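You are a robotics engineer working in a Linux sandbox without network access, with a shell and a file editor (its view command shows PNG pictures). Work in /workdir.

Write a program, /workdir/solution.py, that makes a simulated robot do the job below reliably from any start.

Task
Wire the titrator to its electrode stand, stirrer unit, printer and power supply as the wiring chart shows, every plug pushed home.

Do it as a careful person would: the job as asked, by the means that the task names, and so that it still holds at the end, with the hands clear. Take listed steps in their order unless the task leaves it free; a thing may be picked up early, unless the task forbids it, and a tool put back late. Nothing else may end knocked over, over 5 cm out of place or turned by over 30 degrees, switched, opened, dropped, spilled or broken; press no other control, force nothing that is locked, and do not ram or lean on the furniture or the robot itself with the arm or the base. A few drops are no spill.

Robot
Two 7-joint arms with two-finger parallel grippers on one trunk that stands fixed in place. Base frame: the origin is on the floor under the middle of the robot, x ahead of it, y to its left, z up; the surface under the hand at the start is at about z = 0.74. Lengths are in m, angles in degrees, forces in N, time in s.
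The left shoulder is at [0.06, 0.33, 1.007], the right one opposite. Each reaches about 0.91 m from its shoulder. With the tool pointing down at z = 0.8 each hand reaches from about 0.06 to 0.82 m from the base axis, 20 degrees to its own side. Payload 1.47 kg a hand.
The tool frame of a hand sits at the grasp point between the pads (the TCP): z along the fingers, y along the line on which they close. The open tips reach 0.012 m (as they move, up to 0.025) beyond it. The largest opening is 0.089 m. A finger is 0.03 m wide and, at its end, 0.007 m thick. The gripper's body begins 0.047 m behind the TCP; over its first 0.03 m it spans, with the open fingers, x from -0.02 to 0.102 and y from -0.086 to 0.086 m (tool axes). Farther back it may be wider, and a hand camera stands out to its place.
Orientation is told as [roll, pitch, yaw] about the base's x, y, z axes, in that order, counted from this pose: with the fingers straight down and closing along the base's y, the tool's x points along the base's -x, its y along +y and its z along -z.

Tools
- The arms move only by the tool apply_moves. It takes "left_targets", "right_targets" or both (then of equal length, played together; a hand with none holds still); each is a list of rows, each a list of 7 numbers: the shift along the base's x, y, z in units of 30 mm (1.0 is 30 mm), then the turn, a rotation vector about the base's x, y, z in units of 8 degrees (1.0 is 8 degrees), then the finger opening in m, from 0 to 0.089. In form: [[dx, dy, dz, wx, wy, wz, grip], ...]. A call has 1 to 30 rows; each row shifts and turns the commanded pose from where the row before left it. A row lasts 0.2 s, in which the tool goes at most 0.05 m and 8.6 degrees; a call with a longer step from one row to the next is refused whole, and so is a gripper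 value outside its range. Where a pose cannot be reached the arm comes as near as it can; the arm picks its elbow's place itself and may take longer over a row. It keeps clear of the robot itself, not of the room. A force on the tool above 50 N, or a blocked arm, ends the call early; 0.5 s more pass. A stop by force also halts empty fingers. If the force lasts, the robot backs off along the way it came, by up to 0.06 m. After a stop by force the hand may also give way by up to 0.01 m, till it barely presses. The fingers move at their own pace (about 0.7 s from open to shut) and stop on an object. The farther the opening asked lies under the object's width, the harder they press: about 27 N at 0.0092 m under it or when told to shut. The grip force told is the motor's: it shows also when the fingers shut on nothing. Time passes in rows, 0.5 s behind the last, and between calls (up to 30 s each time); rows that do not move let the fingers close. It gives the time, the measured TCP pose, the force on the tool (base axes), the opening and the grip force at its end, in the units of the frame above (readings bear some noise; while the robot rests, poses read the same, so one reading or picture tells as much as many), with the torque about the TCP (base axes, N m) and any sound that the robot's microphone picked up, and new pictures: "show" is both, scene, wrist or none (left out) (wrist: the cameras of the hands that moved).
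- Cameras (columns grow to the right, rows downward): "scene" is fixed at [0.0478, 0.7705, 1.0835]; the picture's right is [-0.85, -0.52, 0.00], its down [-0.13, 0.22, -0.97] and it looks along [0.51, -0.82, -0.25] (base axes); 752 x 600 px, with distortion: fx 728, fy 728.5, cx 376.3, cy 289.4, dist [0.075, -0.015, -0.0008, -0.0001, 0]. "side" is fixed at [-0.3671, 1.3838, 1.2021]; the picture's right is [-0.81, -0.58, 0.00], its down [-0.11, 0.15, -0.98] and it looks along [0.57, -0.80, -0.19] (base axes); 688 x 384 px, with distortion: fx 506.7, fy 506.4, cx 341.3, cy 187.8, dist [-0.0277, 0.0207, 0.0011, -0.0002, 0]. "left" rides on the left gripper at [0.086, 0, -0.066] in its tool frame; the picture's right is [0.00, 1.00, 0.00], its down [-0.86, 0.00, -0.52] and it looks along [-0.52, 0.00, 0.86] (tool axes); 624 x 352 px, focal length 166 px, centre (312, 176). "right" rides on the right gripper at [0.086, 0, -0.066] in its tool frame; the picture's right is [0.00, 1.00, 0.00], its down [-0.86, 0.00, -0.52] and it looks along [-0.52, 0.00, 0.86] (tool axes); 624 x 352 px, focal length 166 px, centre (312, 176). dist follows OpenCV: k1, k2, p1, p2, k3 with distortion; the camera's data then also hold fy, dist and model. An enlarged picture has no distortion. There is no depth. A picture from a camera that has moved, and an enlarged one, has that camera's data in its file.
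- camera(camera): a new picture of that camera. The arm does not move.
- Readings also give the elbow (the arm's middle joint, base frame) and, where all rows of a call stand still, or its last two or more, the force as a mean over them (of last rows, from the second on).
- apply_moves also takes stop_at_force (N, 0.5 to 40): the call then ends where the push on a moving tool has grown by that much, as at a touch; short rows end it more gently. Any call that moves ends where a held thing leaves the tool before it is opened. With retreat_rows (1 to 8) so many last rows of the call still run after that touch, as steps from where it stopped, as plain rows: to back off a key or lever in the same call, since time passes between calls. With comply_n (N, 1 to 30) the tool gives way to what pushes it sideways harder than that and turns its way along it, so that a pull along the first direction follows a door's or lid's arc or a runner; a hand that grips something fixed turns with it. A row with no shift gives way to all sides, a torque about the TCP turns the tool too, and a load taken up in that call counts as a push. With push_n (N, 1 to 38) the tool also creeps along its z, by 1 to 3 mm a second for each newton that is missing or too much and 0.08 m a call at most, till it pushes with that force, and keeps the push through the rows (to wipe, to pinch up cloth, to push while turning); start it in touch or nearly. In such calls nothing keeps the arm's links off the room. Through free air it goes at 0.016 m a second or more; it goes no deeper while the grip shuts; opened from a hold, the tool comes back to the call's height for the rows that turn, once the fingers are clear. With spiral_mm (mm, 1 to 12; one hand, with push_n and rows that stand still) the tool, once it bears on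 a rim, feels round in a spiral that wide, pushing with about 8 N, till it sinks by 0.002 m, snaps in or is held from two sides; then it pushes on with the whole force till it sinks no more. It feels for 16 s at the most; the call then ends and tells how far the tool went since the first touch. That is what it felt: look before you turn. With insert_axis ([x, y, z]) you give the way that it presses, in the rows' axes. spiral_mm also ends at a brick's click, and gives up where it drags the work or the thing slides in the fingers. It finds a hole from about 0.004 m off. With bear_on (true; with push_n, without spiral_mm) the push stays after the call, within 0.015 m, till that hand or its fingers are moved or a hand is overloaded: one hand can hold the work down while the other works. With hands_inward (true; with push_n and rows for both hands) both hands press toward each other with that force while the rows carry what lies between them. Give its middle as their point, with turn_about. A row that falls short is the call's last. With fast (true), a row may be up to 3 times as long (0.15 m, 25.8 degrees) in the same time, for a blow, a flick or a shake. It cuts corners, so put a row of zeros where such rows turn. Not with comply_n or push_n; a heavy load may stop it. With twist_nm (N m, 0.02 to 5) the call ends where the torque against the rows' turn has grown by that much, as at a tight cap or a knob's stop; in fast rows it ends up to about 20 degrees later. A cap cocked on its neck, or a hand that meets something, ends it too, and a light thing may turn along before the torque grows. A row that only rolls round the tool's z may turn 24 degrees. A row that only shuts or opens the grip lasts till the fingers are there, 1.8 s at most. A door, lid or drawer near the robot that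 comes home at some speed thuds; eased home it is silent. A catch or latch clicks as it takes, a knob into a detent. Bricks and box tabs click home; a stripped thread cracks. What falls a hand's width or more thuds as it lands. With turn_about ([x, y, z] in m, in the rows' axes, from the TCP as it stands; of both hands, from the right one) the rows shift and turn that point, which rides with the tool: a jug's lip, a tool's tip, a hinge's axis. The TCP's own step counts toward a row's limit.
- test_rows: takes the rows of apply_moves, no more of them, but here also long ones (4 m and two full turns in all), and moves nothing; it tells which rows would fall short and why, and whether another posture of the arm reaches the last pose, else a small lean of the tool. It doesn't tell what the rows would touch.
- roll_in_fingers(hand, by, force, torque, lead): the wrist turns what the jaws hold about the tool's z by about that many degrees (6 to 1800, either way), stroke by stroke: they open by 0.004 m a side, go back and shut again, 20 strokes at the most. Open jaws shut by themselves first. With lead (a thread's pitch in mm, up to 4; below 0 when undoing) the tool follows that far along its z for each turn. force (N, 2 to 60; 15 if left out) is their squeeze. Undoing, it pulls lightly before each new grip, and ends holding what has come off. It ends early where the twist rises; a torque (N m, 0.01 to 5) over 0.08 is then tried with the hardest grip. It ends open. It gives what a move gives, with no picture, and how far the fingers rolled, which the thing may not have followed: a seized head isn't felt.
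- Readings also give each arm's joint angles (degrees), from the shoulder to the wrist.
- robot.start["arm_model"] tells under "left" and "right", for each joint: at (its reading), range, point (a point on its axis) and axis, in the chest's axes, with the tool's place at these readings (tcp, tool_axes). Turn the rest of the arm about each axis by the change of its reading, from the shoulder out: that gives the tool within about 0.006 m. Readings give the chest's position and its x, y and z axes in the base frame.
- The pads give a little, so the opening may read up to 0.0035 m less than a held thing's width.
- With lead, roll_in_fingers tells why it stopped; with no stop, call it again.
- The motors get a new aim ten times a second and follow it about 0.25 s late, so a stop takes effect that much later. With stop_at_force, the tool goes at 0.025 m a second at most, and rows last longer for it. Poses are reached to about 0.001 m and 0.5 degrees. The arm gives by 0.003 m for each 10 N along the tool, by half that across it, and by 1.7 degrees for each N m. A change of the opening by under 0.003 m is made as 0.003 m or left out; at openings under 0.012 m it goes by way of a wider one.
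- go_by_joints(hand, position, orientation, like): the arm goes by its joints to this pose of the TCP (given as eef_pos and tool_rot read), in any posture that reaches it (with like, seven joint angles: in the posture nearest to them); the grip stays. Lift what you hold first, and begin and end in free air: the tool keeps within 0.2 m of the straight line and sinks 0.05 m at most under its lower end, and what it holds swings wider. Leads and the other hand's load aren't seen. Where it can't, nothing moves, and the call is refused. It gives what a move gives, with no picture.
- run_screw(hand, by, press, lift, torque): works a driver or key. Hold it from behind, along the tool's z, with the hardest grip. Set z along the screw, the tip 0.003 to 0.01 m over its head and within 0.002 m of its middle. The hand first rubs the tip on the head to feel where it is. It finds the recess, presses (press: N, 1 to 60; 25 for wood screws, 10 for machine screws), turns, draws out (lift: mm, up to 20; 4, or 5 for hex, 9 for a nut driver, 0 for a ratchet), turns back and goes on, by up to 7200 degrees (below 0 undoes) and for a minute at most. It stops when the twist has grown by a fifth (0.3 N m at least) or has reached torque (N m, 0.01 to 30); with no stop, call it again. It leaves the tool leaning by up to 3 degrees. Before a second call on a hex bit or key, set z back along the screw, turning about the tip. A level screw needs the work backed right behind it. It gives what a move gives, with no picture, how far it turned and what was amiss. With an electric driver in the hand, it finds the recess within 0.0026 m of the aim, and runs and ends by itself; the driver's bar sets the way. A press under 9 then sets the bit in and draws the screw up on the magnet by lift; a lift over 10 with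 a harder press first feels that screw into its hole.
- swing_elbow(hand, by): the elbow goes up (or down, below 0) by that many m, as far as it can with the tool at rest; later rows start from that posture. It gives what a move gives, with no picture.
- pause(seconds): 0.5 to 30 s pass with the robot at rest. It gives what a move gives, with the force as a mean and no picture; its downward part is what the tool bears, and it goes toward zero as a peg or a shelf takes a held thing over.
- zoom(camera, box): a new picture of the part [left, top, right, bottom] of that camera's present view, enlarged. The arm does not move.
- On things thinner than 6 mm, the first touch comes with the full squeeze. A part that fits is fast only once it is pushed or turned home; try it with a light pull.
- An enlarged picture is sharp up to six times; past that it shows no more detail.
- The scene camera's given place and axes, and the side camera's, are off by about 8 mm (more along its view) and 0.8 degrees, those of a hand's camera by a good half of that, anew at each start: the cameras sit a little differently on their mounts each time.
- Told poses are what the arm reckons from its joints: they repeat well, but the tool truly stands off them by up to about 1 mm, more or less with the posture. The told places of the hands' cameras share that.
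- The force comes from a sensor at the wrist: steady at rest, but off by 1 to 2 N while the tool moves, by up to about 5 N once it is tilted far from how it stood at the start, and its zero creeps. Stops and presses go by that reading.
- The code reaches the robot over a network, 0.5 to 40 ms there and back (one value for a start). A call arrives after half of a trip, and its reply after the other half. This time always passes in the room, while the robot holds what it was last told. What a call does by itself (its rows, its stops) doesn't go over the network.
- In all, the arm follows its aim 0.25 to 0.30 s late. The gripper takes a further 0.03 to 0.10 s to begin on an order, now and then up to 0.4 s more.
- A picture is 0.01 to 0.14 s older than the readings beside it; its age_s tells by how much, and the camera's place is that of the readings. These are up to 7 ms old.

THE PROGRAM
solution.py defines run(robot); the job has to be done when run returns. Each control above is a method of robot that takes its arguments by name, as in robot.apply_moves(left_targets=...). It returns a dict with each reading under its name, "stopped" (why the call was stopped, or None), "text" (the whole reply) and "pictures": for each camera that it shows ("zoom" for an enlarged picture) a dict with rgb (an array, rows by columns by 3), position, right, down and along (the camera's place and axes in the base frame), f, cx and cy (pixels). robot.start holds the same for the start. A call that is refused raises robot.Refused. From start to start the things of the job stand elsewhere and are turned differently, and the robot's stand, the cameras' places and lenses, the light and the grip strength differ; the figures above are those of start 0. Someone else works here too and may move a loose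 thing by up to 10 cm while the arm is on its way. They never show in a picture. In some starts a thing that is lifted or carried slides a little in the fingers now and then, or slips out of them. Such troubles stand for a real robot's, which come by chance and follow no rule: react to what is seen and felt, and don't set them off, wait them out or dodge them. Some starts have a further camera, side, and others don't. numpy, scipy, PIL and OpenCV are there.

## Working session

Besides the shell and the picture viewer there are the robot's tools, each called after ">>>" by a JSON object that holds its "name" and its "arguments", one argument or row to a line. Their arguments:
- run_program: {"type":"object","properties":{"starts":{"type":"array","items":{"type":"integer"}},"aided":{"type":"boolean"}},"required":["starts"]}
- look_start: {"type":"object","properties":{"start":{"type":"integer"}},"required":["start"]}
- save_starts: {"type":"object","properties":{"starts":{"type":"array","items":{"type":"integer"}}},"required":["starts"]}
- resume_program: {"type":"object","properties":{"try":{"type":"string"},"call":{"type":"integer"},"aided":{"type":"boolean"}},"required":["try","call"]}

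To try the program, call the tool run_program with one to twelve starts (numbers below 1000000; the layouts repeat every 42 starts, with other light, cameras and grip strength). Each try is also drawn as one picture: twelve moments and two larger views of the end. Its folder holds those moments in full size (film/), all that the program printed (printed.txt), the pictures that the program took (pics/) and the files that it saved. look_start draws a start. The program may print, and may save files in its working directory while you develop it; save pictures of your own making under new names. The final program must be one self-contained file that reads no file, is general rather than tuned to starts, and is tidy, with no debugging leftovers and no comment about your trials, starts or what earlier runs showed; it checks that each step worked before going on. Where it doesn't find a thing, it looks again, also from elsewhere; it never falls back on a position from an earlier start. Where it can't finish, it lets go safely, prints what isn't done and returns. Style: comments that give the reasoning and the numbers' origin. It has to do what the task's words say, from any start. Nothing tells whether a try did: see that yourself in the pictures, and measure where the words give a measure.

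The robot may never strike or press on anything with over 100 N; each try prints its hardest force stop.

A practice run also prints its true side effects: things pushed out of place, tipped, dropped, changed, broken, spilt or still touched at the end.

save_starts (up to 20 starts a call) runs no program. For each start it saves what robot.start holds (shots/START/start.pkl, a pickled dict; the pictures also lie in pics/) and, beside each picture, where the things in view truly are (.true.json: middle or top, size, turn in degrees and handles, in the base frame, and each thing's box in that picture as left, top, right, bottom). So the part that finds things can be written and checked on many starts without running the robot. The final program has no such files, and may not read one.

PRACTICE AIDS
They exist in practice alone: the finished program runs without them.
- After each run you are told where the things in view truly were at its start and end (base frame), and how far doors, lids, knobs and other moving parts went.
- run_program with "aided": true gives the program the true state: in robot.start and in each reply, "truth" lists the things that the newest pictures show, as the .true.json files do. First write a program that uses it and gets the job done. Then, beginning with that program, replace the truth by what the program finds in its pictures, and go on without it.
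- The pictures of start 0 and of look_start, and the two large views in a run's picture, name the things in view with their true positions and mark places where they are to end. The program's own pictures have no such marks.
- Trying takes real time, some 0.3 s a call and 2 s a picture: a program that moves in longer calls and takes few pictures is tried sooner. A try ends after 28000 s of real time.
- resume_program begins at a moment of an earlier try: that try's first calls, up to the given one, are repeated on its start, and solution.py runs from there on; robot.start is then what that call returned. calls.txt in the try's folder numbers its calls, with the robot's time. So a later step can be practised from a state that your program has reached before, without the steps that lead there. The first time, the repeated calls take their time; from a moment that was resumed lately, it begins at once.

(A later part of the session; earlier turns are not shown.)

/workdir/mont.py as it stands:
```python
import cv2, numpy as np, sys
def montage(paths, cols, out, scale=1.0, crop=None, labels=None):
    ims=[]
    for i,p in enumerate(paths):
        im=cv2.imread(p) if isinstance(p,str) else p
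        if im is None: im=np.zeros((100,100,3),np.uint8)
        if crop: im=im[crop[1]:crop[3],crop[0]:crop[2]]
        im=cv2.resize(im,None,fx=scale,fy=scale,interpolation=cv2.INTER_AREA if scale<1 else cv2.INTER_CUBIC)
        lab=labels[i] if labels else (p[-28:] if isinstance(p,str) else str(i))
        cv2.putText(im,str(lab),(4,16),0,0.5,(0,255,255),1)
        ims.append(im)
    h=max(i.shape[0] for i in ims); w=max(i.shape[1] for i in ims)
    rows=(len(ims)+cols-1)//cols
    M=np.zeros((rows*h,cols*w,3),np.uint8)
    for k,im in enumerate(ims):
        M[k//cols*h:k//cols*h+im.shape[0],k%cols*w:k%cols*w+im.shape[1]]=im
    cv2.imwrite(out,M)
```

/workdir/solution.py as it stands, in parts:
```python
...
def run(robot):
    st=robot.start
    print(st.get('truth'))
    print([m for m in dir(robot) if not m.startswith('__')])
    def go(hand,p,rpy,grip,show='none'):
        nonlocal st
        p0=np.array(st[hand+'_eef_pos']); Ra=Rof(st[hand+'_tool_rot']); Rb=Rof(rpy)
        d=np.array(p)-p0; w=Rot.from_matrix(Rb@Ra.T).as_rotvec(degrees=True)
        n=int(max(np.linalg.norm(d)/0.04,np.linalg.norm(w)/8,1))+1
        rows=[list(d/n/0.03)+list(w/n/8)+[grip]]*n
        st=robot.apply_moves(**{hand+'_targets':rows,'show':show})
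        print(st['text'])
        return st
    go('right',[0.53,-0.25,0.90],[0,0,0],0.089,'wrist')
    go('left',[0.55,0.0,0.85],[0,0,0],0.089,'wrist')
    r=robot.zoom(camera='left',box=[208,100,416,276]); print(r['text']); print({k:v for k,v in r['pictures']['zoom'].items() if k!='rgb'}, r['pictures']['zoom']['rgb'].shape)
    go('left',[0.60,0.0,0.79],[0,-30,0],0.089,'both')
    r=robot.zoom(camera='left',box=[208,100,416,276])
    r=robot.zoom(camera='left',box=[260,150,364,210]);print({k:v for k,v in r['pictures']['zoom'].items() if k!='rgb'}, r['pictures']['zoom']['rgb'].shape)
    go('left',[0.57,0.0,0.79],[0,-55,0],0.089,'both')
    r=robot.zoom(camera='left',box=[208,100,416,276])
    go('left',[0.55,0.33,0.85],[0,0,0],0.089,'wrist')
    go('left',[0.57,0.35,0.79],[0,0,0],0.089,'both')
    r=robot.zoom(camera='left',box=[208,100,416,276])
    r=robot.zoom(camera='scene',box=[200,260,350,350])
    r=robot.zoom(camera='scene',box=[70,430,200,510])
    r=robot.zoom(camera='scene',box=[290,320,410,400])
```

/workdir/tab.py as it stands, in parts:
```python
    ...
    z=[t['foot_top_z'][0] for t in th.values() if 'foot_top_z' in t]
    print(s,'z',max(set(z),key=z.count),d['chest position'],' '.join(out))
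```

View /workdir/v/m1.png

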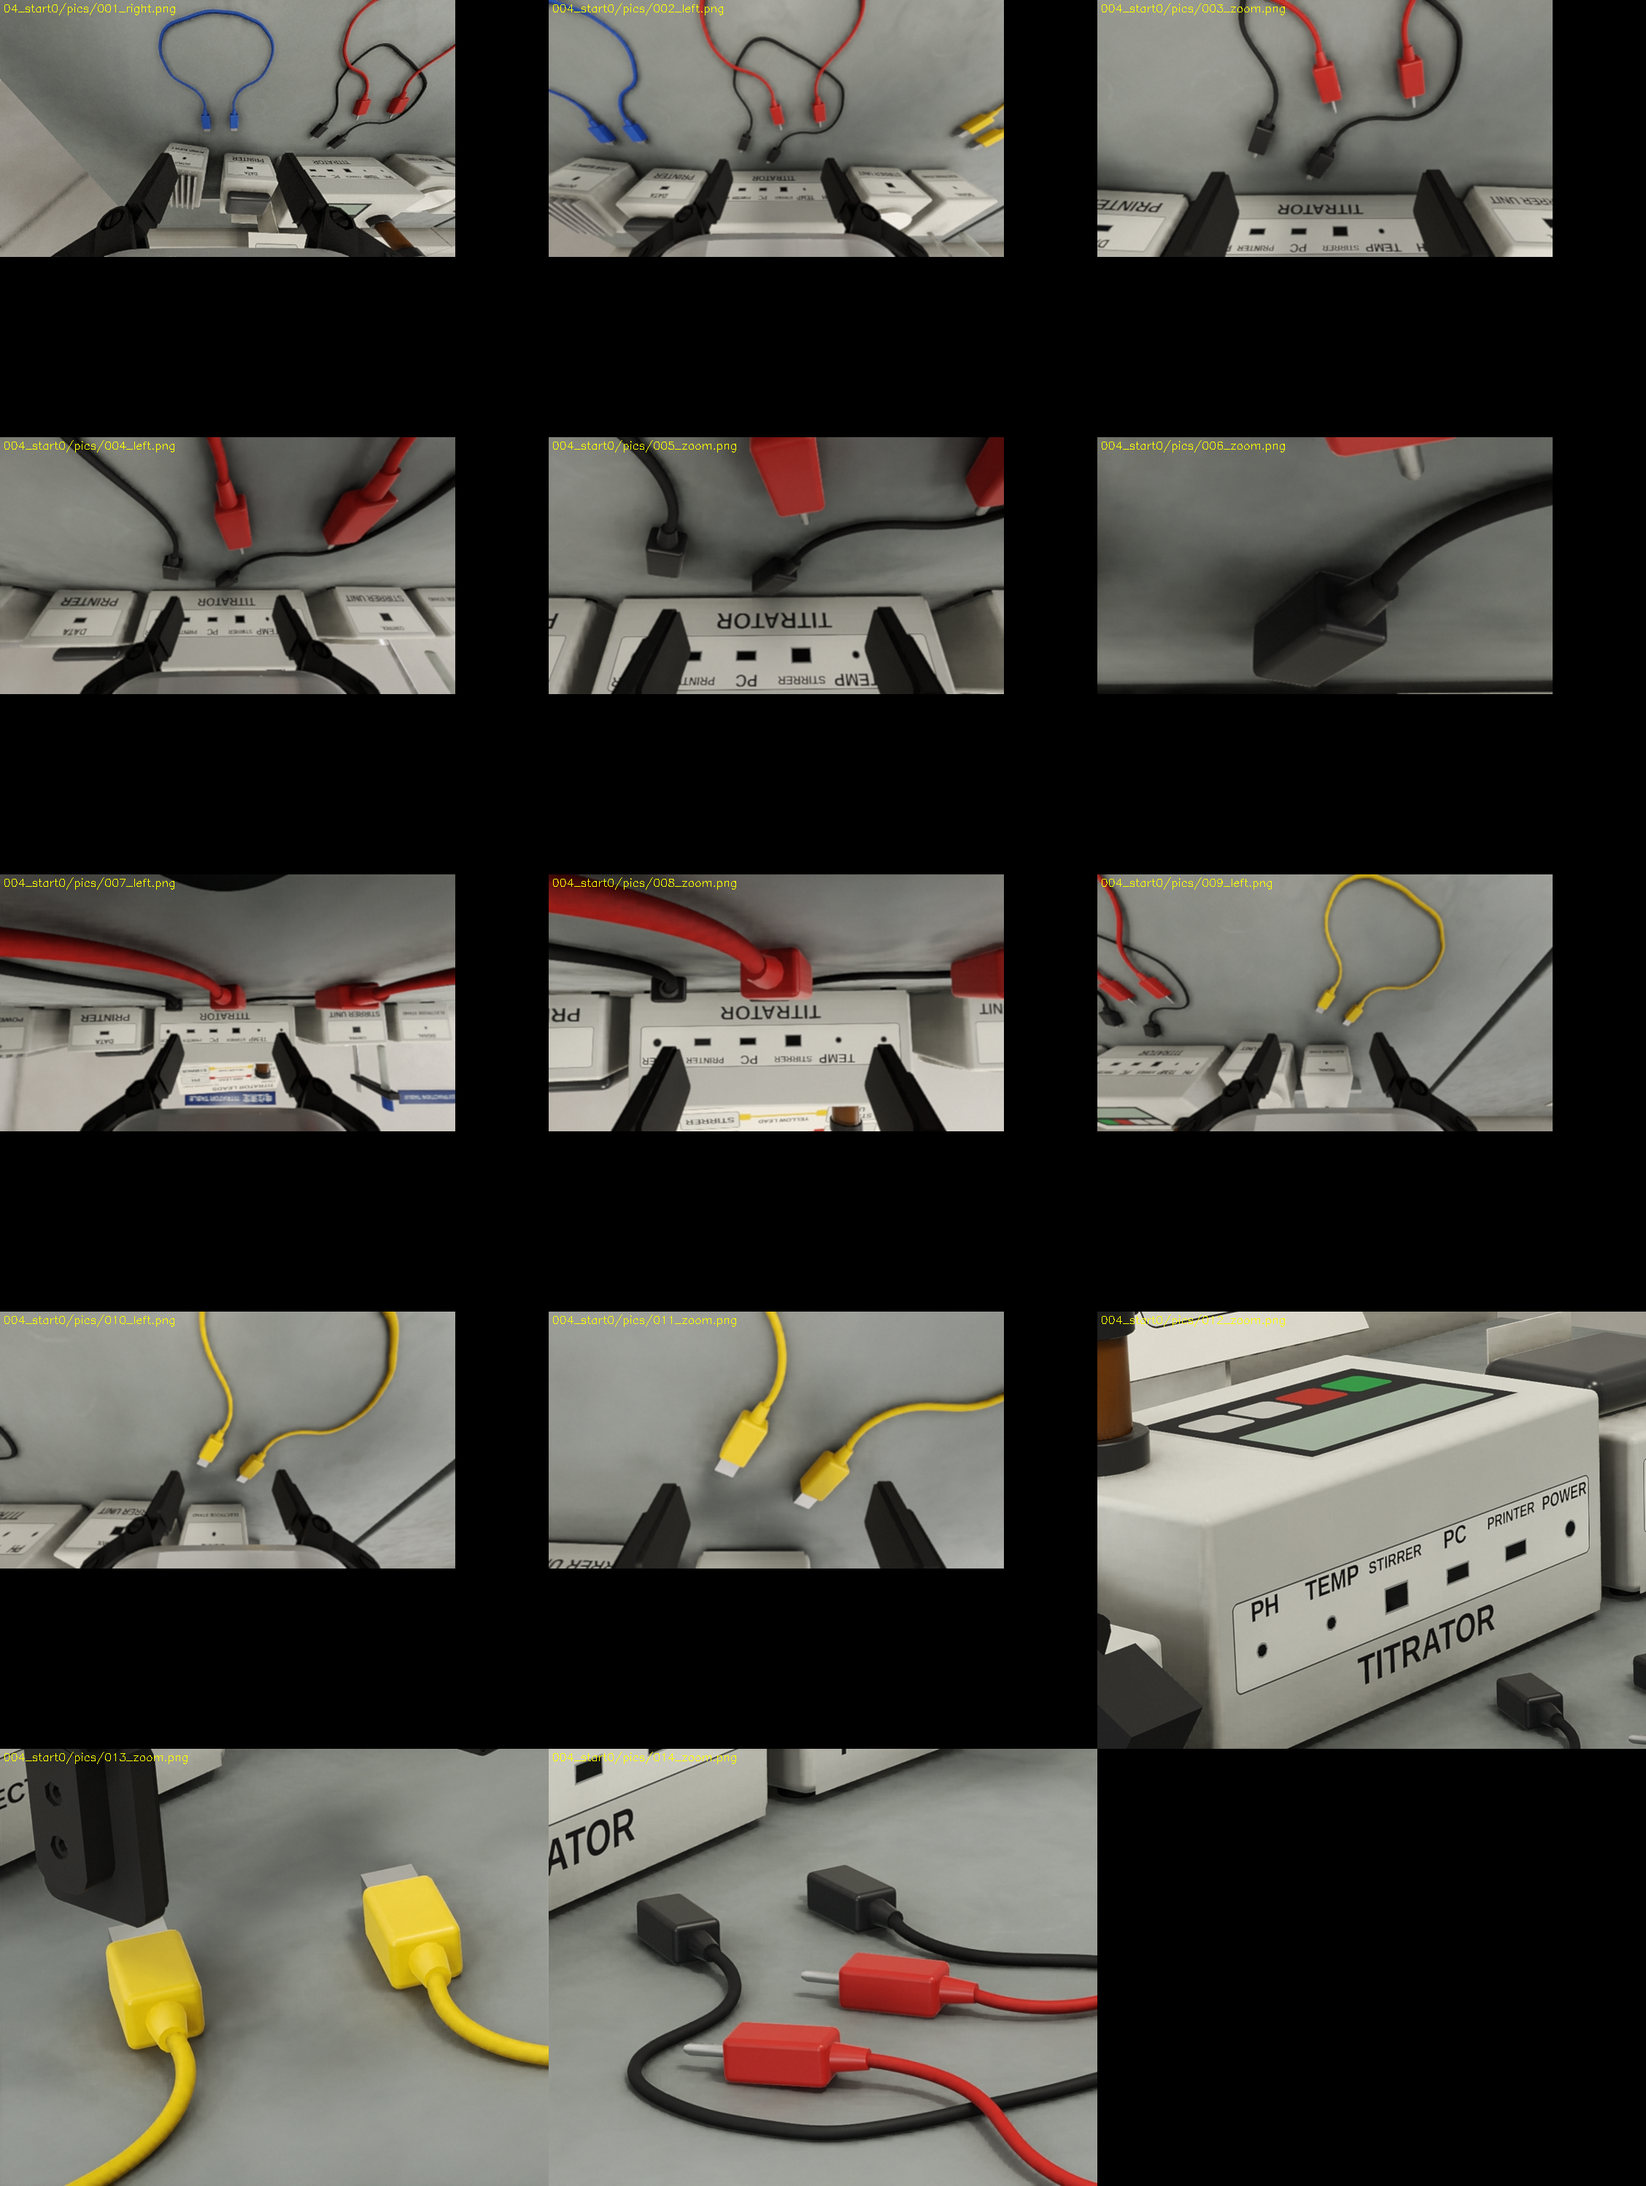

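```bash
cd /workdir; mkdir -p dev; cat > dev/lib.py <<'EOF'
import numpy as np, pickle, cv2
from scipy.spatial.transform import Rotation as Rot
np.set_printoptions(precision=4,suppress=True,linewidth=200)
R0=np.diag([-1.,1,-1])
def Rof(rpy): return Rot.from_euler('xyz',rpy,degrees=True).as_matrix()@R0
def rpy_of(R): return Rot.from_matrix(R@R0).as_euler('xyz',degrees=True)
class Dev:
    def __init__(s,robot):
        s.r=robot; s.st=robot.start; s.grip={h:s.st[h+'_grip_width'] for h in('left','right')}; s.log=[]; s.n=0
    def pos(s,h): return np.array(s.st[h+'_eef_pos'])
    def rot(s,h): return Rof(s.st[h+'_tool_rot'])
    def rep(s,h,tag=''):
        st=s.st
        extra=[l for l in st['text'].split('\n') if not l.startswith(('left_','right_','chest','time','left joints','right joints'))]
        print(s.n,tag,h,st[h+'_eef_pos'],st[h+'_tool_rot'],'F',st[h+'_force'],'T',st[h+'_ft_torque'],'w',st[h+'_grip_width'],st[h+'_gripper_force'],st['stopped'],extra)
    def call(s,h,rows,tag='',**kw):
        s.st=s.r.apply_moves(**{h+'_targets':[list(map(float,r)) for r in rows]},**kw); s.n+=1; s.rep(h,tag); s.keep(s.st,h,tag); return s.st
    def keep(s,r,h,tag):
        for c,p in r.get('pictures',{}).items():
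            s.log.append(dict(n=s.n,tag=tag,cam=c,hand=h,pic=p,st={k:v for k,v in s.st.items() if k not in('pictures','arm_model')}))
    def go(s,h,p,rpy=None,grip=None,step=0.04,tag='',**kw):
        if grip is not None: s.grip[h]=grip
        Ra=s.rot(h); Rb=Ra if rpy is None else (Rof(rpy) if np.ndim(rpy)==1 else rpy)
        d=np.array(p)-s.pos(h); w=Rot.from_matrix(Rb@Ra.T).as_rotvec(degrees=True)
        n=int(max(np.linalg.norm(d)/step,np.linalg.norm(w)/8))+1
        return s.call(h,[list(d/n/0.03)+list(w/n/8)+[s.grip[h]]]*n,tag,**kw)
    def by(s,h,d,step=0.04,tag='',**kw):
        d=np.array(d,float); n=int(np.linalg.norm(d)/step)+1
        return s.call(h,[list(d/n/0.03)+[0,0,0,s.grip[h]]]*n,tag,**kw)
    def setgrip(s,h,g,tag='',**kw):
        s.grip[h]=g; return s.call(h,[[0]*6+[g]],tag,**kw)
    def zoom(s,cam,box,tag=''):
        r=s.r.zoom(camera=cam,box=[int(b) for b in box]); s.n+=1; s.keep(r,cam,tag); return r['pictures']['zoom']
    def zoom_at(s,cam,P,z,tag=''):
        if cam in('left','right'):
            R=s.rot(cam); c=s.pos(cam)+R@[0.086,0,-0.066]
            A=np.array([[0,1,0],[-.857,0,-.516],[-.516,0,.857]])@R.T; f,cx,cy,W,H=166.2,312,176,624,352
        else:
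            p=s.scene; c=p['position']; A=np.array([p['right'],p['down'],p['along']]); f,cx,cy=p['f'],p['cx'],p['cy']; H,W=p['rgb'].shape[:2]
        q=A@(np.array(P)-c); u,v=cx+f*q[0]/q[2],cy+f*q[1]/q[2]
        w,h=W/z,H/z; u=np.clip(u,w/2,W-w/2); v=np.clip(v,h/2,H-h/2)
        return s.zoom(cam,[round(u-w/2),round(v-h/2),round(u+w/2),round(v+h/2)],tag)
    def cam(s,c,tag=''):
        r=s.r.camera(camera=c); s.n+=1; s.keep(r,c,tag)
        if c=='scene': s.scene=r['pictures'][c]
        return r
    def save(s,name='log.pkl'): pickle.dump(s.log,open(name,'wb'))
EOF
cat > dev/e1.py <<'EOF'
def run(robot):
    d=Dev(robot); d.scene=robot.start['pictures']['scene']
    h='left'
    d.go('right',[0.40,-0.40,1.0],[0,0,0])
    d.go(h,[0.50,0.20,0.80],[0,0,0])
    for g in (0.089,0.06,0.04,0.03,0.022,0.016,0.0):
        d.setgrip(h,g)
        d.by(h,[0,0,-0.06],step=0.003,stop_at_force=3,tag='touch')if g==0.089 else d.by(h,[0,0,-0.04],step=0.002,stop_at_force=3,tag='touch')
        d.st=robot.pause(seconds=0.5); d.n+=1; d.rep(h,'pause')
        d.go(h,[0.50,0.20,0.785],[0,0,0])
        if g in (0.089,0.04,0.016):
            d.zoom(h,[208,170,416,287],'fingers%g'%g)
    d.setgrip(h,0.089)
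    for name,P in (('ele',[0.668,0.33,0.785]),('sti',[0.657,0.205,0.785]),('tit',[0.665,0.0,0.785])):
        P=np.array(P)
        for off,rpy in (([-0.07,0,0.04],[0,0,0]),([-0.05,0.0,0.03],[0,-25,0]),([-0.05,0.04,0.04],[0,-15,-30]),([-0.05,-0.04,0.04],[0,-15,30])):
            d.go(h,P+off,rpy)
            d.zoom_at(h,P,3.5 if name!='tit' else 1.5,name)
    d.go(h,[0.45,0.3,0.95],[0,0,0])
    h='right'
    d.go(h,[0.50,-0.30,0.85],[0,0,0])
    for name,P in (('pow',[0.628,-0.336,0.785]),('pri',[0.657,-0.2,0.785]),('tit',[0.665,0.0,0.785])):
        P=np.array(P)
        for off,rpy in (([-0.07,0,0.04],[0,0,0]),([-0.05,0.0,0.03],[0,-25,0]),([-0.05,0.04,0.04],[0,-15,-30]),([-0.05,-0.04,0.04],[0,-15,30])):
            d.go(h,P+off,rpy)
            d.zoom_at(h,P,3.5 if name!='tit' else 1.5,name)
    d.save()
EOF
cat dev/lib.py dev/e1.py > solution.py
```

```text
(no output)
```

>>> {"name": "run_program", "arguments": {
  "starts": [0],
  "aided": true
}}

```text
start 0: the program ran to its end; ended at 102 s after 84 calls; force stops 0; side effects: none; picture: runs/005_start0/film.png
truly, at the start (base frame, m): red lead middle [0.427, 0.01, 0.744]; red plug middle [0.532, 0.068, 0.747], turned -74.0 degrees; red plug middle [0.535, 0.003, 0.747], turned -76.0 degrees; yellow lead middle [0.477, 0.409, 0.742]; yellow plug middle [0.584, 0.378, 0.746], turned -121.0 degrees; yellow plug middle [0.556, 0.33, 0.746], turned -121.0 degrees; blue lead middle [0.457, -0.266, 0.742]; blue plug middle [0.563, -0.236, 0.746], turned -89.0 degrees; blue plug middle [0.564, -0.292, 0.746], turned -89.0 degrees; black lead middle [0.509, 0.022, 0.742]; black plug middle [0.616, -0.005, 0.746], turned -120.0 degrees; black plug middle [0.586, -0.056, 0.746], turned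 -114.0 degrees; printer middle [0.727, -0.208, 0.787], turned -96.0 degrees; power supply middle [0.697, -0.349, 0.779], turned -101.0 degrees
truly, at the end (base frame, m): red lead middle [0.427, 0.01, 0.744]; red plug middle [0.532, 0.068, 0.747], turned -74.0 degrees; red plug middle [0.535, 0.003, 0.747], turned -76.0 degrees; yellow lead middle [0.477, 0.409, 0.742]; yellow plug middle [0.584, 0.378, 0.746], turned -121.0 degrees; yellow plug middle [0.556, 0.33, 0.746], turned -121.0 degrees; blue lead middle [0.457, -0.266, 0.742]; blue plug middle [0.563, -0.236, 0.746], turned -89.0 degrees; blue plug middle [0.564, -0.292, 0.746], turned -89.0 degrees; black lead middle [0.509, 0.022, 0.742]; black plug middle [0.616, -0.005, 0.746], turned -120.0 degrees; black plug middle [0.586, -0.056, 0.746], turned -114.0 degrees; titrator middle [0.735, -0.006, 0.821], turned -91.0 degrees; printer middle [0.727, -0.208, 0.787], turned -96.0 degrees; stirrer unit middle [0.727, 0.2, 0.779], turned -94.0 degrees; power supply middle [0.697, -0.349, 0.779], turned -101.0 degrees
.8245] [0.1, 0.2, -0.1] F [0.3, -0.2, 0.4] T [0.03, 0.04, -0.01] w 0.0888 0.1 None []
45  left [0.6076, 0.2055, 0.8143] [0.2, -25.1, 0.1] F [0.8, 0.4, 0.8] T [-0.04, 0.15, -0.02] w 0.0888 0.1 None []
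47  left [0.6067, 0.2441, 0.8256] [-0.4, -15.1, -30.1] F [0.5, 0.1, 0.3] T [-0.01, 0.08, -0.01] w 0.0888 0.0 None []
49  left [0.6067, 0.1653, 0.8252] [0.0, -14.9, 30.2] F [0.6, 0.0, 0.6] T [-0.03, 0.13, 0.01] w 0.0888 0.1 None []
51  left [0.5962, 0.0011, 0.8259] [0.2, 0.2, 0.0] F [0.2, 0.3, 0.1] T [-0.03, 0.03, 0.0] w 0.0888 0.1 None []
53  left [0.6135, -0.0009, 0.8143] [-0.1, -25.3, 0.0] F [0.4, 0.2, 1.1] T [-0.02, 0.12, 0.0] w 0.0888 0.1 None []
55  left [0.6153, 0.0391, 0.825] [0.0, -14.9, -30.4] F [0.5, 0.5, 0.3] T [-0.06, 0.09, -0.03] w 0.0888 0.0 None []
57  left [0.6152, -0.0407, 0.8256] [0.3, -14.7, 30.1] F [0.4, 0.2, 0.5] T [-0.04, 0.08, 0.01] w 0.0888 0.1 None []
59  left [0.4505, 0.3013, 0.9487] [-0.5, -0.5, 0.3] F [0.2, 0.0, 0.0] T [0.02, 0.01, 0.0] w 0.0888 0.1 None []
60  right [0.4995, -0.3008, 0.85] [0.0, 0.0, 0.0] F [0.2, 0.0, 0.1] T [-0.01, 0.04, 0.0] w 0.0888 0.1 None []
61  right [0.5586, -0.3368, 0.8248] [0.1, 0.1, 0.1] F [-0.2, 0.2, 0.1] T [-0.04, -0.02, 0.0] w 0.0888 0.0 None []
63  right [0.5773, -0.3354, 0.8152] [-0.1, -25.2, -0.2] F [0.3, 0.0, 0.3] T [-0.01, 0.08, 0.03] w 0.0888 0.1 None []
65  right [0.5776, -0.296, 0.8249] [0.0, -15.0, -30.1] F [-0.4, 0.3, 0.2] T [-0.04, -0.02, 0.01] w 0.0888 0.1 None []
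67  right [0.5778, -0.3747, 0.8249] [0.0, -14.8, 30.1] F [0.2, -0.3, 0.1] T [0.01, 0.04, 0.02] w 0.0888 0.2 None []
69  right [0.5871, -0.202, 0.8237] [0.0, 0.2, -0.4] F [0.4, -0.8, -0.4] T [0.09, 0.06, 0.01] w 0.0888 0.1 None []
71  right [0.6068, -0.1993, 0.8162] [-0.1, -25.3, 0.2] F [-0.1, -0.4, 0.2] T [0.02, 0.0, 0.04] w 0.0888 0.1 None []
73  right [0.607, -0.1606, 0.8249] [0.2, -15.0, -29.7] F [-0.2, -0.2, 0.0] T [0.02, -0.02, 0.02] w 0.0888 0.1 None []
75  right [0.6063, -0.2393, 0.8246] [-0.3, -15.4, 30.3] F [0.0, -0.2, 0.1] T [0.01, 0.02, 0.01] w 0.0888 0.1 None []
77  right [0.5962, -0.0022, 0.8252] [-0.1, 0.2, -0.2] F [-0.1, 0.2, 0.1] T [-0.03, -0.01, 0.0] w 0.0888 0.0 None []
79  right [0.6143, 0.0018, 0.8154] [0.2, -24.9, 0.0] F [0.0, -0.4, 0.0] T [0.03, 0.02, 0.05] w 0.0888 0.0 None []
81  right [0.6142, 0.0399, 0.8248] [0.0, -14.9, -29.5] F [-0.1, 0.2, -0.1] T [-0.01, 0.01, 0.01] w 0.0888 0.1 None []
83  right [0.6159, -0.0409, 0.8255] [0.2, -15.4, 29.9] F [0.5, -0.4, 0.0] T [0.04, 0.06, 0.03] w 0.0888 0.0 None []
```

```bash
cd /workdir; ls runs; ls runs/*/ | tail -12; grep -E "touch|pause" runs/005*/printed.txt | cut -c1-260
```

```text
004_start0
005_start0
pics
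printed.txt
solution.py

runs/005_start0/:
calls.txt
film
film.png
log.pkl
pics
printed.txt
solution.py
4 touch left [0.5002, 0.2002, 0.7521] [0.0, 0.1, 0.1] F [0.3, 0.0, 0.1] T [0.03, 0.03, 0.01] w 0.0888 0.0 stopped in row 18 (left hand): the force on the tool changed by as much as was asked; the commanded pose now lies on the row's line, as far along as the t
5 pause left [0.5002, 0.2002, 0.7521] [0.0, 0.1, 0.1] F [0.2, 0.0, 0.2] T [0.01, 0.03, 0.01] w 0.0888 0.0 None []
9 touch left [0.4994, 0.2004, 0.7609] [0.0, 0.0, 0.1] F [0.1, -0.1, 0.3] T [0.03, 0.03, 0.0] w 0.0599 0.1 stopped in row 14 (left hand): the force on the tool changed by as much as was asked; the commanded pose now lies on the row's line, as far along as the t
10 pause left [0.4994, 0.2004, 0.7609] [0.0, 0.0, 0.1] F [0.2, 0.0, 0.3] T [0.02, 0.04, -0.01] w 0.0599 0.0 None []
13 touch left [0.5001, 0.1995, 0.7642] [0.0, 0.0, -0.4] F [0.1, 0.2, 0.7] T [-0.01, 0.05, 0.01] w 0.04 0.4 stopped in row 13 (left hand): the force on the tool changed by as much as was asked; the commanded pose now lies on the row's line, as far along as the 
14 pause left [0.5001, 0.1995, 0.7642] [0.0, 0.0, -0.4] F [0.3, 0.0, 0.3] T [0.0, 0.04, 0.0] w 0.04 0.1 None []
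18 touch left [0.5001, 0.2002, 0.7648] [0.0, 0.0, 0.1] F [0.4, -0.1, 0.2] T [0.02, 0.07, 0.01] w 0.03 0.1 stopped in row 13 (left hand): the force on the tool changed by as much as was asked; the commanded pose now lies on the row's line, as far along as the t
19 pause left [0.5, 0.2001, 0.7649] [0.0, 0.0, 0.1] F [0.3, 0.0, 0.0] T [0.02, 0.03, 0.0] w 0.03 0.1 None []
22 touch left [0.5004, 0.2001, 0.765] [0.0, 0.0, 0.1] F [0.1, 0.0, 0.2] T [0.01, 0.04, 0.0] w 0.0218 0.0 stopped in row 13 (left hand): the force on the tool changed by as much as was asked; the commanded pose now lies on the row's line, as far along as the to
23 pause left [0.5004, 0.2002, 0.7651] [0.0, -0.1, 0.1] F [0.3, 0.1, 0.0] T [-0.02, 0.05, 0.01] w 0.0218 0.0 None []
26 touch left [0.4995, 0.1994, 0.7651] [0.0, -0.1, 0.1] F [0.1, -0.1, 0.3] T [0.01, 0.02, 0.01] w 0.0159 0.0 stopped in row 12 (left hand): the force on the tool changed by as much as was asked; the commanded pose now lies on the row's line, as far along as th
27 pause left [0.4994, 0.1994, 0.7651] [0.0, -0.1, 0.1] F [0.2, 0.0, 0.3] T [0.01, 0.04, 0.0] w 0.0159 0.0 None []
31 touch left [0.5003, 0.2005, 0.7644] [0.0, -0.1, 0.1] F [0.4, 0.1, 0.5] T [-0.01, 0.03, 0.0] w 0.0 22.0 stopped in row 13 (left hand): the force on the tool changed by as much as was asked; the commanded pose now lies on the row's line, as far along as the t
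32 pause left [0.5002, 0.2004, 0.7644] [0.0, -0.1, 0.1] F [0.3, 0.1, 0.3] T [-0.01, 0.04, 0.0] w 0.0 21.6 None []
```

```bash
cd /workdir; grep -m1 "touch" runs/005*/printed.txt; python3 -c "
from mont import *
import pickle
L=pickle.load(open('runs/005_start0/log.pkl','rb'))
print([(i,l['tag']) for i,l in enumerate(L)])
idx=[0,1,2,3,4,7,8,9,11,12,15,19]
montage([L[i]['pic']['rgb'][...,::-1].copy() for i in idx],3,'v/m1.png',1.0,labels=idx)
"
```

```text
4 touch left [0.5002, 0.2002, 0.7521] [0.0, 0.1, 0.1] F [0.3, 0.0, 0.1] T [0.03, 0.03, 0.01] w 0.0888 0.0 stopped in row 18 (left hand): the force on the tool changed by as much as was asked; the commanded pose now lies on the row's line, as far along as the tool got ["stopped in row 18 (left hand): the force on the tool changed by as much as was asked; the commanded pose now lies on the row's line, as far along as the tool got"]
[(0, 'fingers0.089'), (1, 'fingers0.04'), (2, 'fingers0.016'), (3, 'ele'), (4, 'ele'), (5, 'ele'), (6, 'ele'), (7, 'sti'), (8, 'sti'), (9, 'sti'), (10, 'sti'), (11, 'tit'), (12, 'tit'), (13, 'tit'), (14, 'tit'), (15, 'pow'), (16, 'pow'), (17, 'pow'), (18, 'pow'), (19, 'pri'), (20, 'pri'), (21, 'pri'), (22, 'pri'), (23, 'tit'), (24, 'tit'), (25, 'tit'), (26, 'tit')]
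```

View /workdir/v/m1.png

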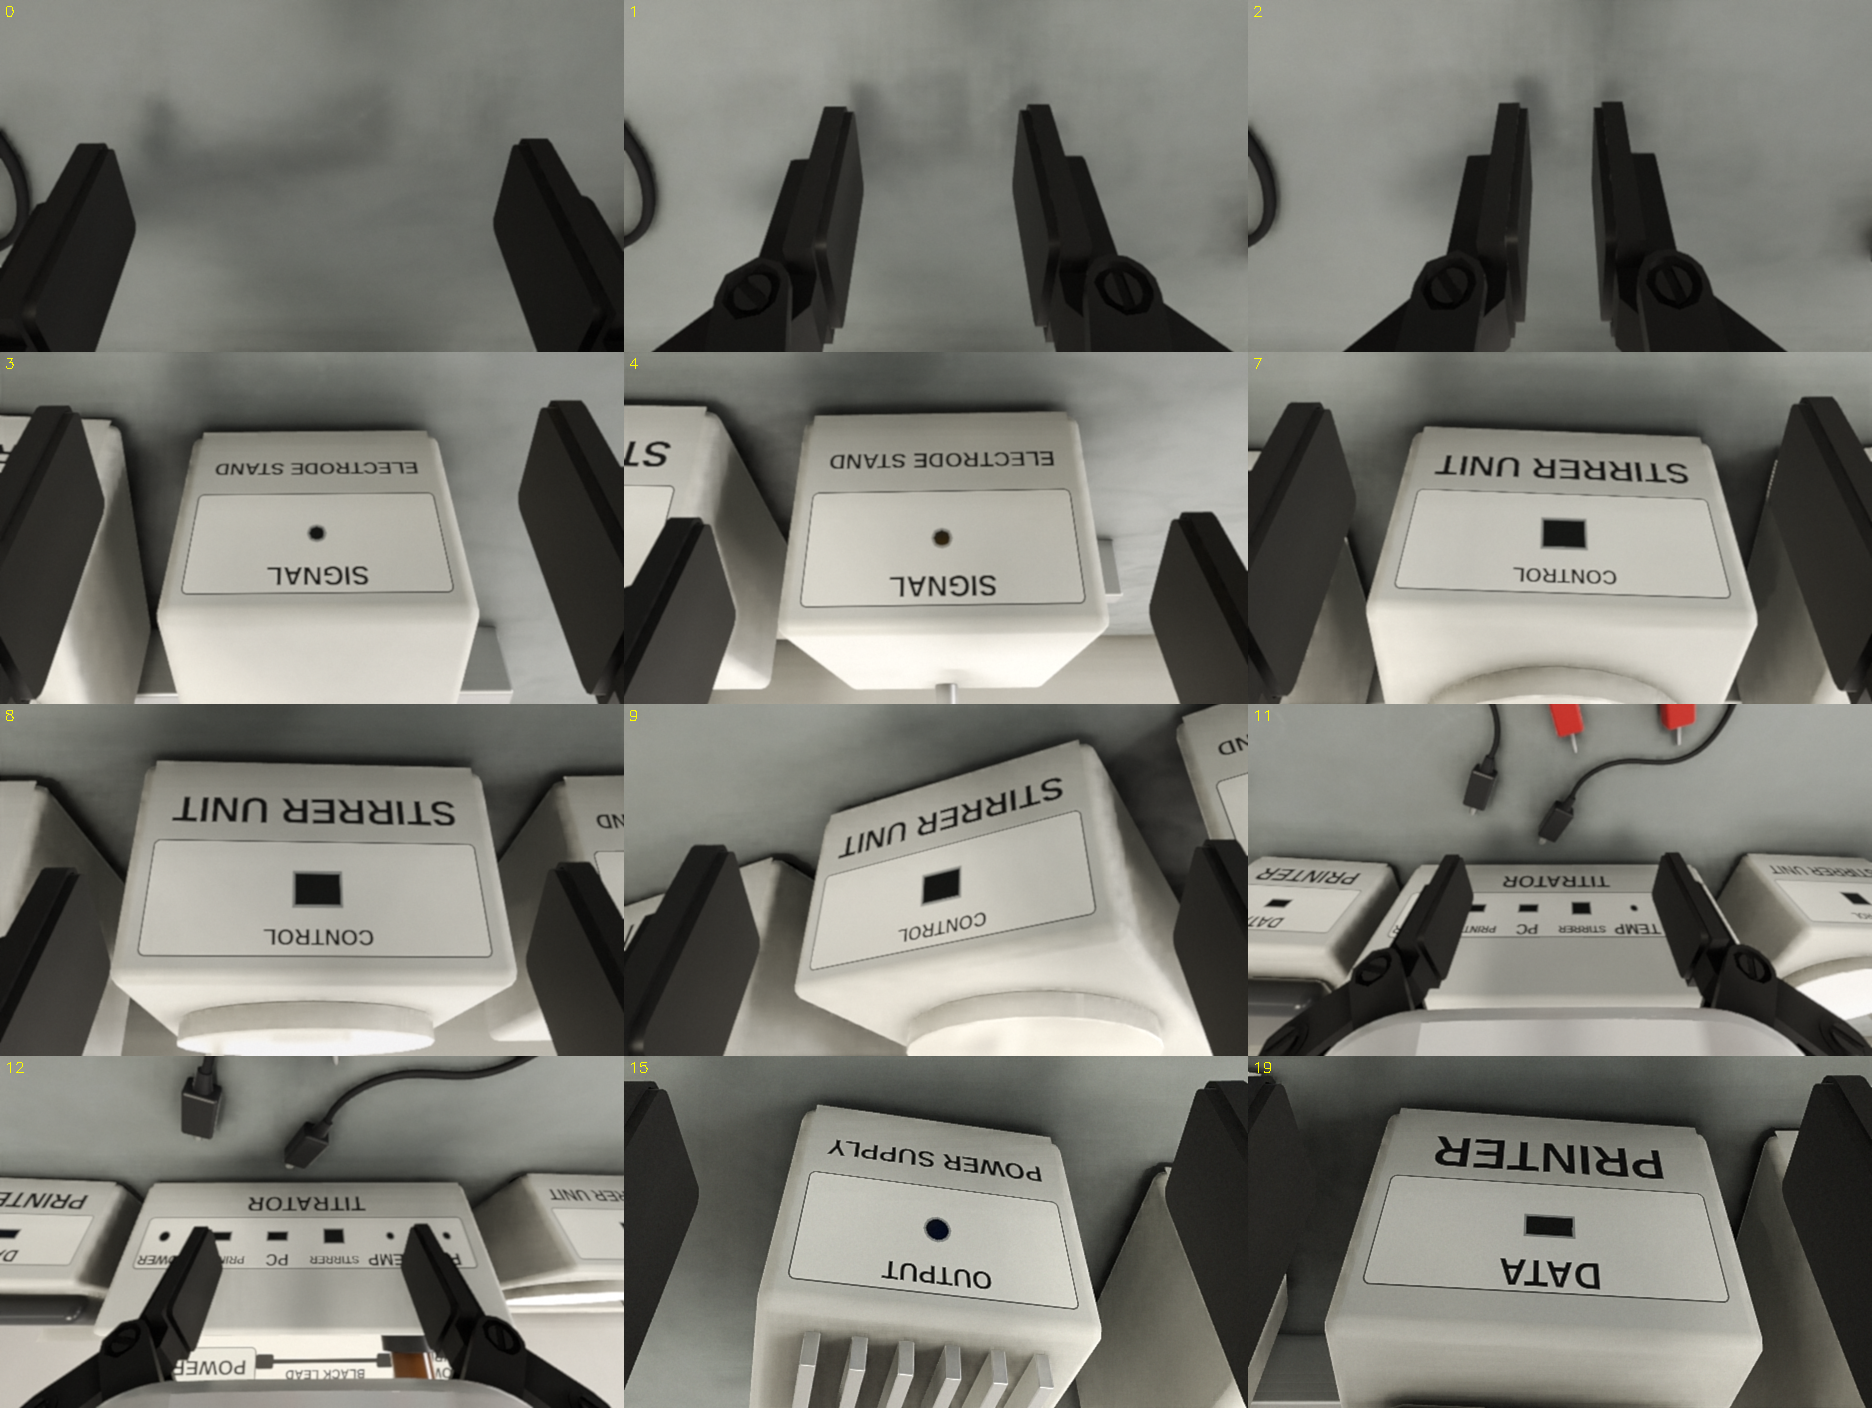

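```bash
cd /workdir; cat > dev/geo.py <<'EOF'
import numpy as np, pickle, cv2
from scipy.spatial.transform import Rotation as Rot
from scipy.optimize import least_squares
np.set_printoptions(precision=4,suppress=True,linewidth=200)
R0=np.diag([-1.,1,-1])
def Rof(rpy): return Rot.from_euler('xyz',rpy,degrees=True).as_matrix()@R0
class V:
    def __init__(s,p,corr=None):
        s.p=p; s.rgb=p['rgb']; s.f=p['f']; s.cx=p['cx']-.5; s.cy=p['cy']-.5
        A=np.array([p['right'],p['down'],p['along']],float); U,_,Vt=np.linalg.svd(A); s.A0=U@Vt; s.c0=np.array(p['position'],float)
        s.set(corr)
    def set(s,corr):
        if corr is None: corr=np.zeros(6)
        s.c=s.c0+s.A0.T@corr[:3]; s.A=Rot.from_rotvec(corr[3:]).as_matrix()@s.A0; return s
    def proj(s,P):
        q=(np.asarray(P)-s.c)@s.A.T; return np.stack([s.cx+s.f*q[...,0]/q[...,2],s.cy+s.f*q[...,1]/q[...,2]],-1)
    def ray(s,uv):
        uv=np.asarray(uv,float); return np.stack([(uv[...,0]-s.cx)/s.f,(uv[...,1]-s.cy)/s.f,np.ones(uv.shape[:-1])],-1)@s.A
    def sample(s,P,img=None):
        uv=s.proj(P).astype(np.float32); return cv2.remap(s.rgb if img is None else img,uv[...,0],uv[...,1],cv2.INTER_LINEAR)
def face(pose,u,z):
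    x,y,a=pose; u,z=np.broadcast_arrays(u,z)
    return np.stack([x-np.sin(a)*u,y+np.cos(a)*u,0.74+z],-1)
EOF
cat > dev/ba.py <<'EOF'
import sys; sys.path.insert(0,'dev'); sys.path.insert(0,'.')
from geo import *
from mont import montage
L=pickle.load(open('runs/005_start0/log.pkl','rb'))[3:]
T={'ele':(0.738,0.33,0),'sti':(0.727,0.2,-4),'tit':(0.735,-0.006,-1),'pri':(0.727,-0.208,-6),'pow':(0.697,-0.349,-11)}
W={'ele':.09,'sti':.11,'tit':.24,'pri':.11,'pow':.09}
names=list(T)
pose={k:np.array([v[0]-.07*np.cos(np.radians(v[2])),v[1]-.07*np.sin(np.radians(v[2])),np.radians(v[2])]) for k,v in T.items()}
corr={'left':np.zeros(6),'right':np.zeros(6)}
res=0.00025
def rect(l):
    k=l['tag']; u=np.arange(W[k]/2,-W[k]/2,-res); z=np.arange(0.075,0,-res)
    v=V(l['pic'],corr[l['cam']]); return v.sample(face(pose[k],u[None],z[:,None])),u,z,v
def hp(im):
    g=cv2.cvtColor(im,cv2.COLOR_RGB2GRAY).astype(np.float32)
    bg=cv2.morphologyEx(g,cv2.MORPH_CLOSE,np.ones((61,61))); ok=cv2.erode((cv2.morphologyEx(g,cv2.MORPH_CLOSE,np.ones((55,55)))>110).astype(np.uint8),np.ones((15,15)))
    return g/np.maximum(bg,1),ok
for it in range(4):
    obs=[]
    for k in names:
        ls=[l for l in L if l['tag']==k]; ref=ls[1]
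        r,u,z,vr=rect(ref); a,oka=hp(r)
        for l in ls:
            if l is ref: continue
            im,_,_,v=rect(l); b,okb=hp(im)
            m=((oka>0)&(okb>0)).astype(np.uint8); m[:30]=0; m[-30:]=0; m[:,:30]=0; m[:,-30:]=0
            pts=cv2.goodFeaturesToTrack(cv2.GaussianBlur(a,(0,0),1.5),80,0.05,10,mask=m)
            a8=(a*250).astype(np.uint8); b8=(b*250).astype(np.uint8)
            q,stt,err=cv2.calcOpticalFlowPyrLK(a8,b8,pts,None,winSize=(31,31),maxLevel=3 if it==0 else 1)
            for p0,p1,s_ in zip(pts[:,0],q[:,0],stt[:,0]):
                if s_:
                    f=lambda p,vv: vv.proj(face(pose[k],u[0]-p[0]*res,z[0]-p[1]*res))
                    obs.append((k,id(ref),id(l),f(p0,vr),f(p1,v)))
    byid={id(l):l for l in L}; groups={}
    for k,i,j,a,b in obs: groups.setdefault((k,i,j),[]).append((a,b))
    groups={k:np.array(v) for k,v in groups.items()}
    def onface(v,ps,uv):
        n=np.array([np.cos(ps[2]),np.sin(ps[2]),0]); d=v.ray(uv); t=(np.array([ps[0],ps[1],0])-v.c)@n/(d@n); return v.c+d*t[:,None]
    views={i:V(l['pic']) for i,l in byid.items()}
    def unpack(x):
        c={'left':x[:6],'right':x[6:12]}; p={k:np.array([x[12+2*i],pose[k][1],x[13+2*i]]) for i,k in enumerate(names)}; return c,p
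    def fun(x,show=False):
        c,p=unpack(x); out=[]
        for (k,i,j),g in groups.items():
            A=onface(views[i].set(c[byid[i]['cam']]),p[k],g[:,0]); B=onface(views[j].set(c[byid[j]['cam']]),p[k],g[:,1])
            out.append((A-B).ravel()*1000)
            if show: print(k,byid[j]['cam'],len(g),np.median(A-B,0)*1000)
        out.append(x[:12]*np.tile([100]*3+[60]*3,2))
        return np.concatenate(out)
    x0=np.concatenate([corr['left'],corr['right']]+[[pose[k][0],pose[k][2]] for k in names])
    r=least_squares(fun,x0,loss='soft_l1',f_scale=0.2,x_scale=0.001); corr,pose=unpack(r.x)
fun(r.x,True)
for h in corr: print(h,corr[h][:3]*1000,np.degrees(corr[h][3:]))
for k in pose: print(k,pose[k][:2],np.degrees(pose[k][2]))
pickle.dump((corr,pose),open('dev/cal0.pkl','wb'))
res=0.000125
ims=[]
for k in names:
    ls=[l for l in L if l['tag']==k]
    st=np.array([rect(l)[0] for l in ls]); im=np.median(st,0).astype(np.uint8) if k!='tit' else np.percentile(st,75,axis=0).astype(np.uint8)
    cv2.imwrite(f'dev/face_{k}.png',im[...,::-1]); ims.append(im[...,::-1])
M=np.vstack([cv2.resize(np.hstack([ims[0],ims[1],ims[3],ims[4]]),None,fx=.6,fy=.6,interpolation=cv2.INTER_AREA)[:,:1920],ims[2][:,:1920]]); cv2.imwrite('v/m1.png',M)
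EOF
python3 dev/ba.py
```

```text
Traceback (most recent call last):
  File "/workdir/dev/ba.py", line 22, in <module>
    r,u,z,vr=rect(ref); a,oka=hp(r)
             ~~~~^^^^^
  File "/workdir/dev/ba.py", line 13, in rect
    v=V(l['pic'],corr[l['cam']]); return v.sample(face(pose[k],u[None],z[:,None])),u,z,v
                 ~~~~^^^^^^^^^^
KeyError: 'zoom'
```

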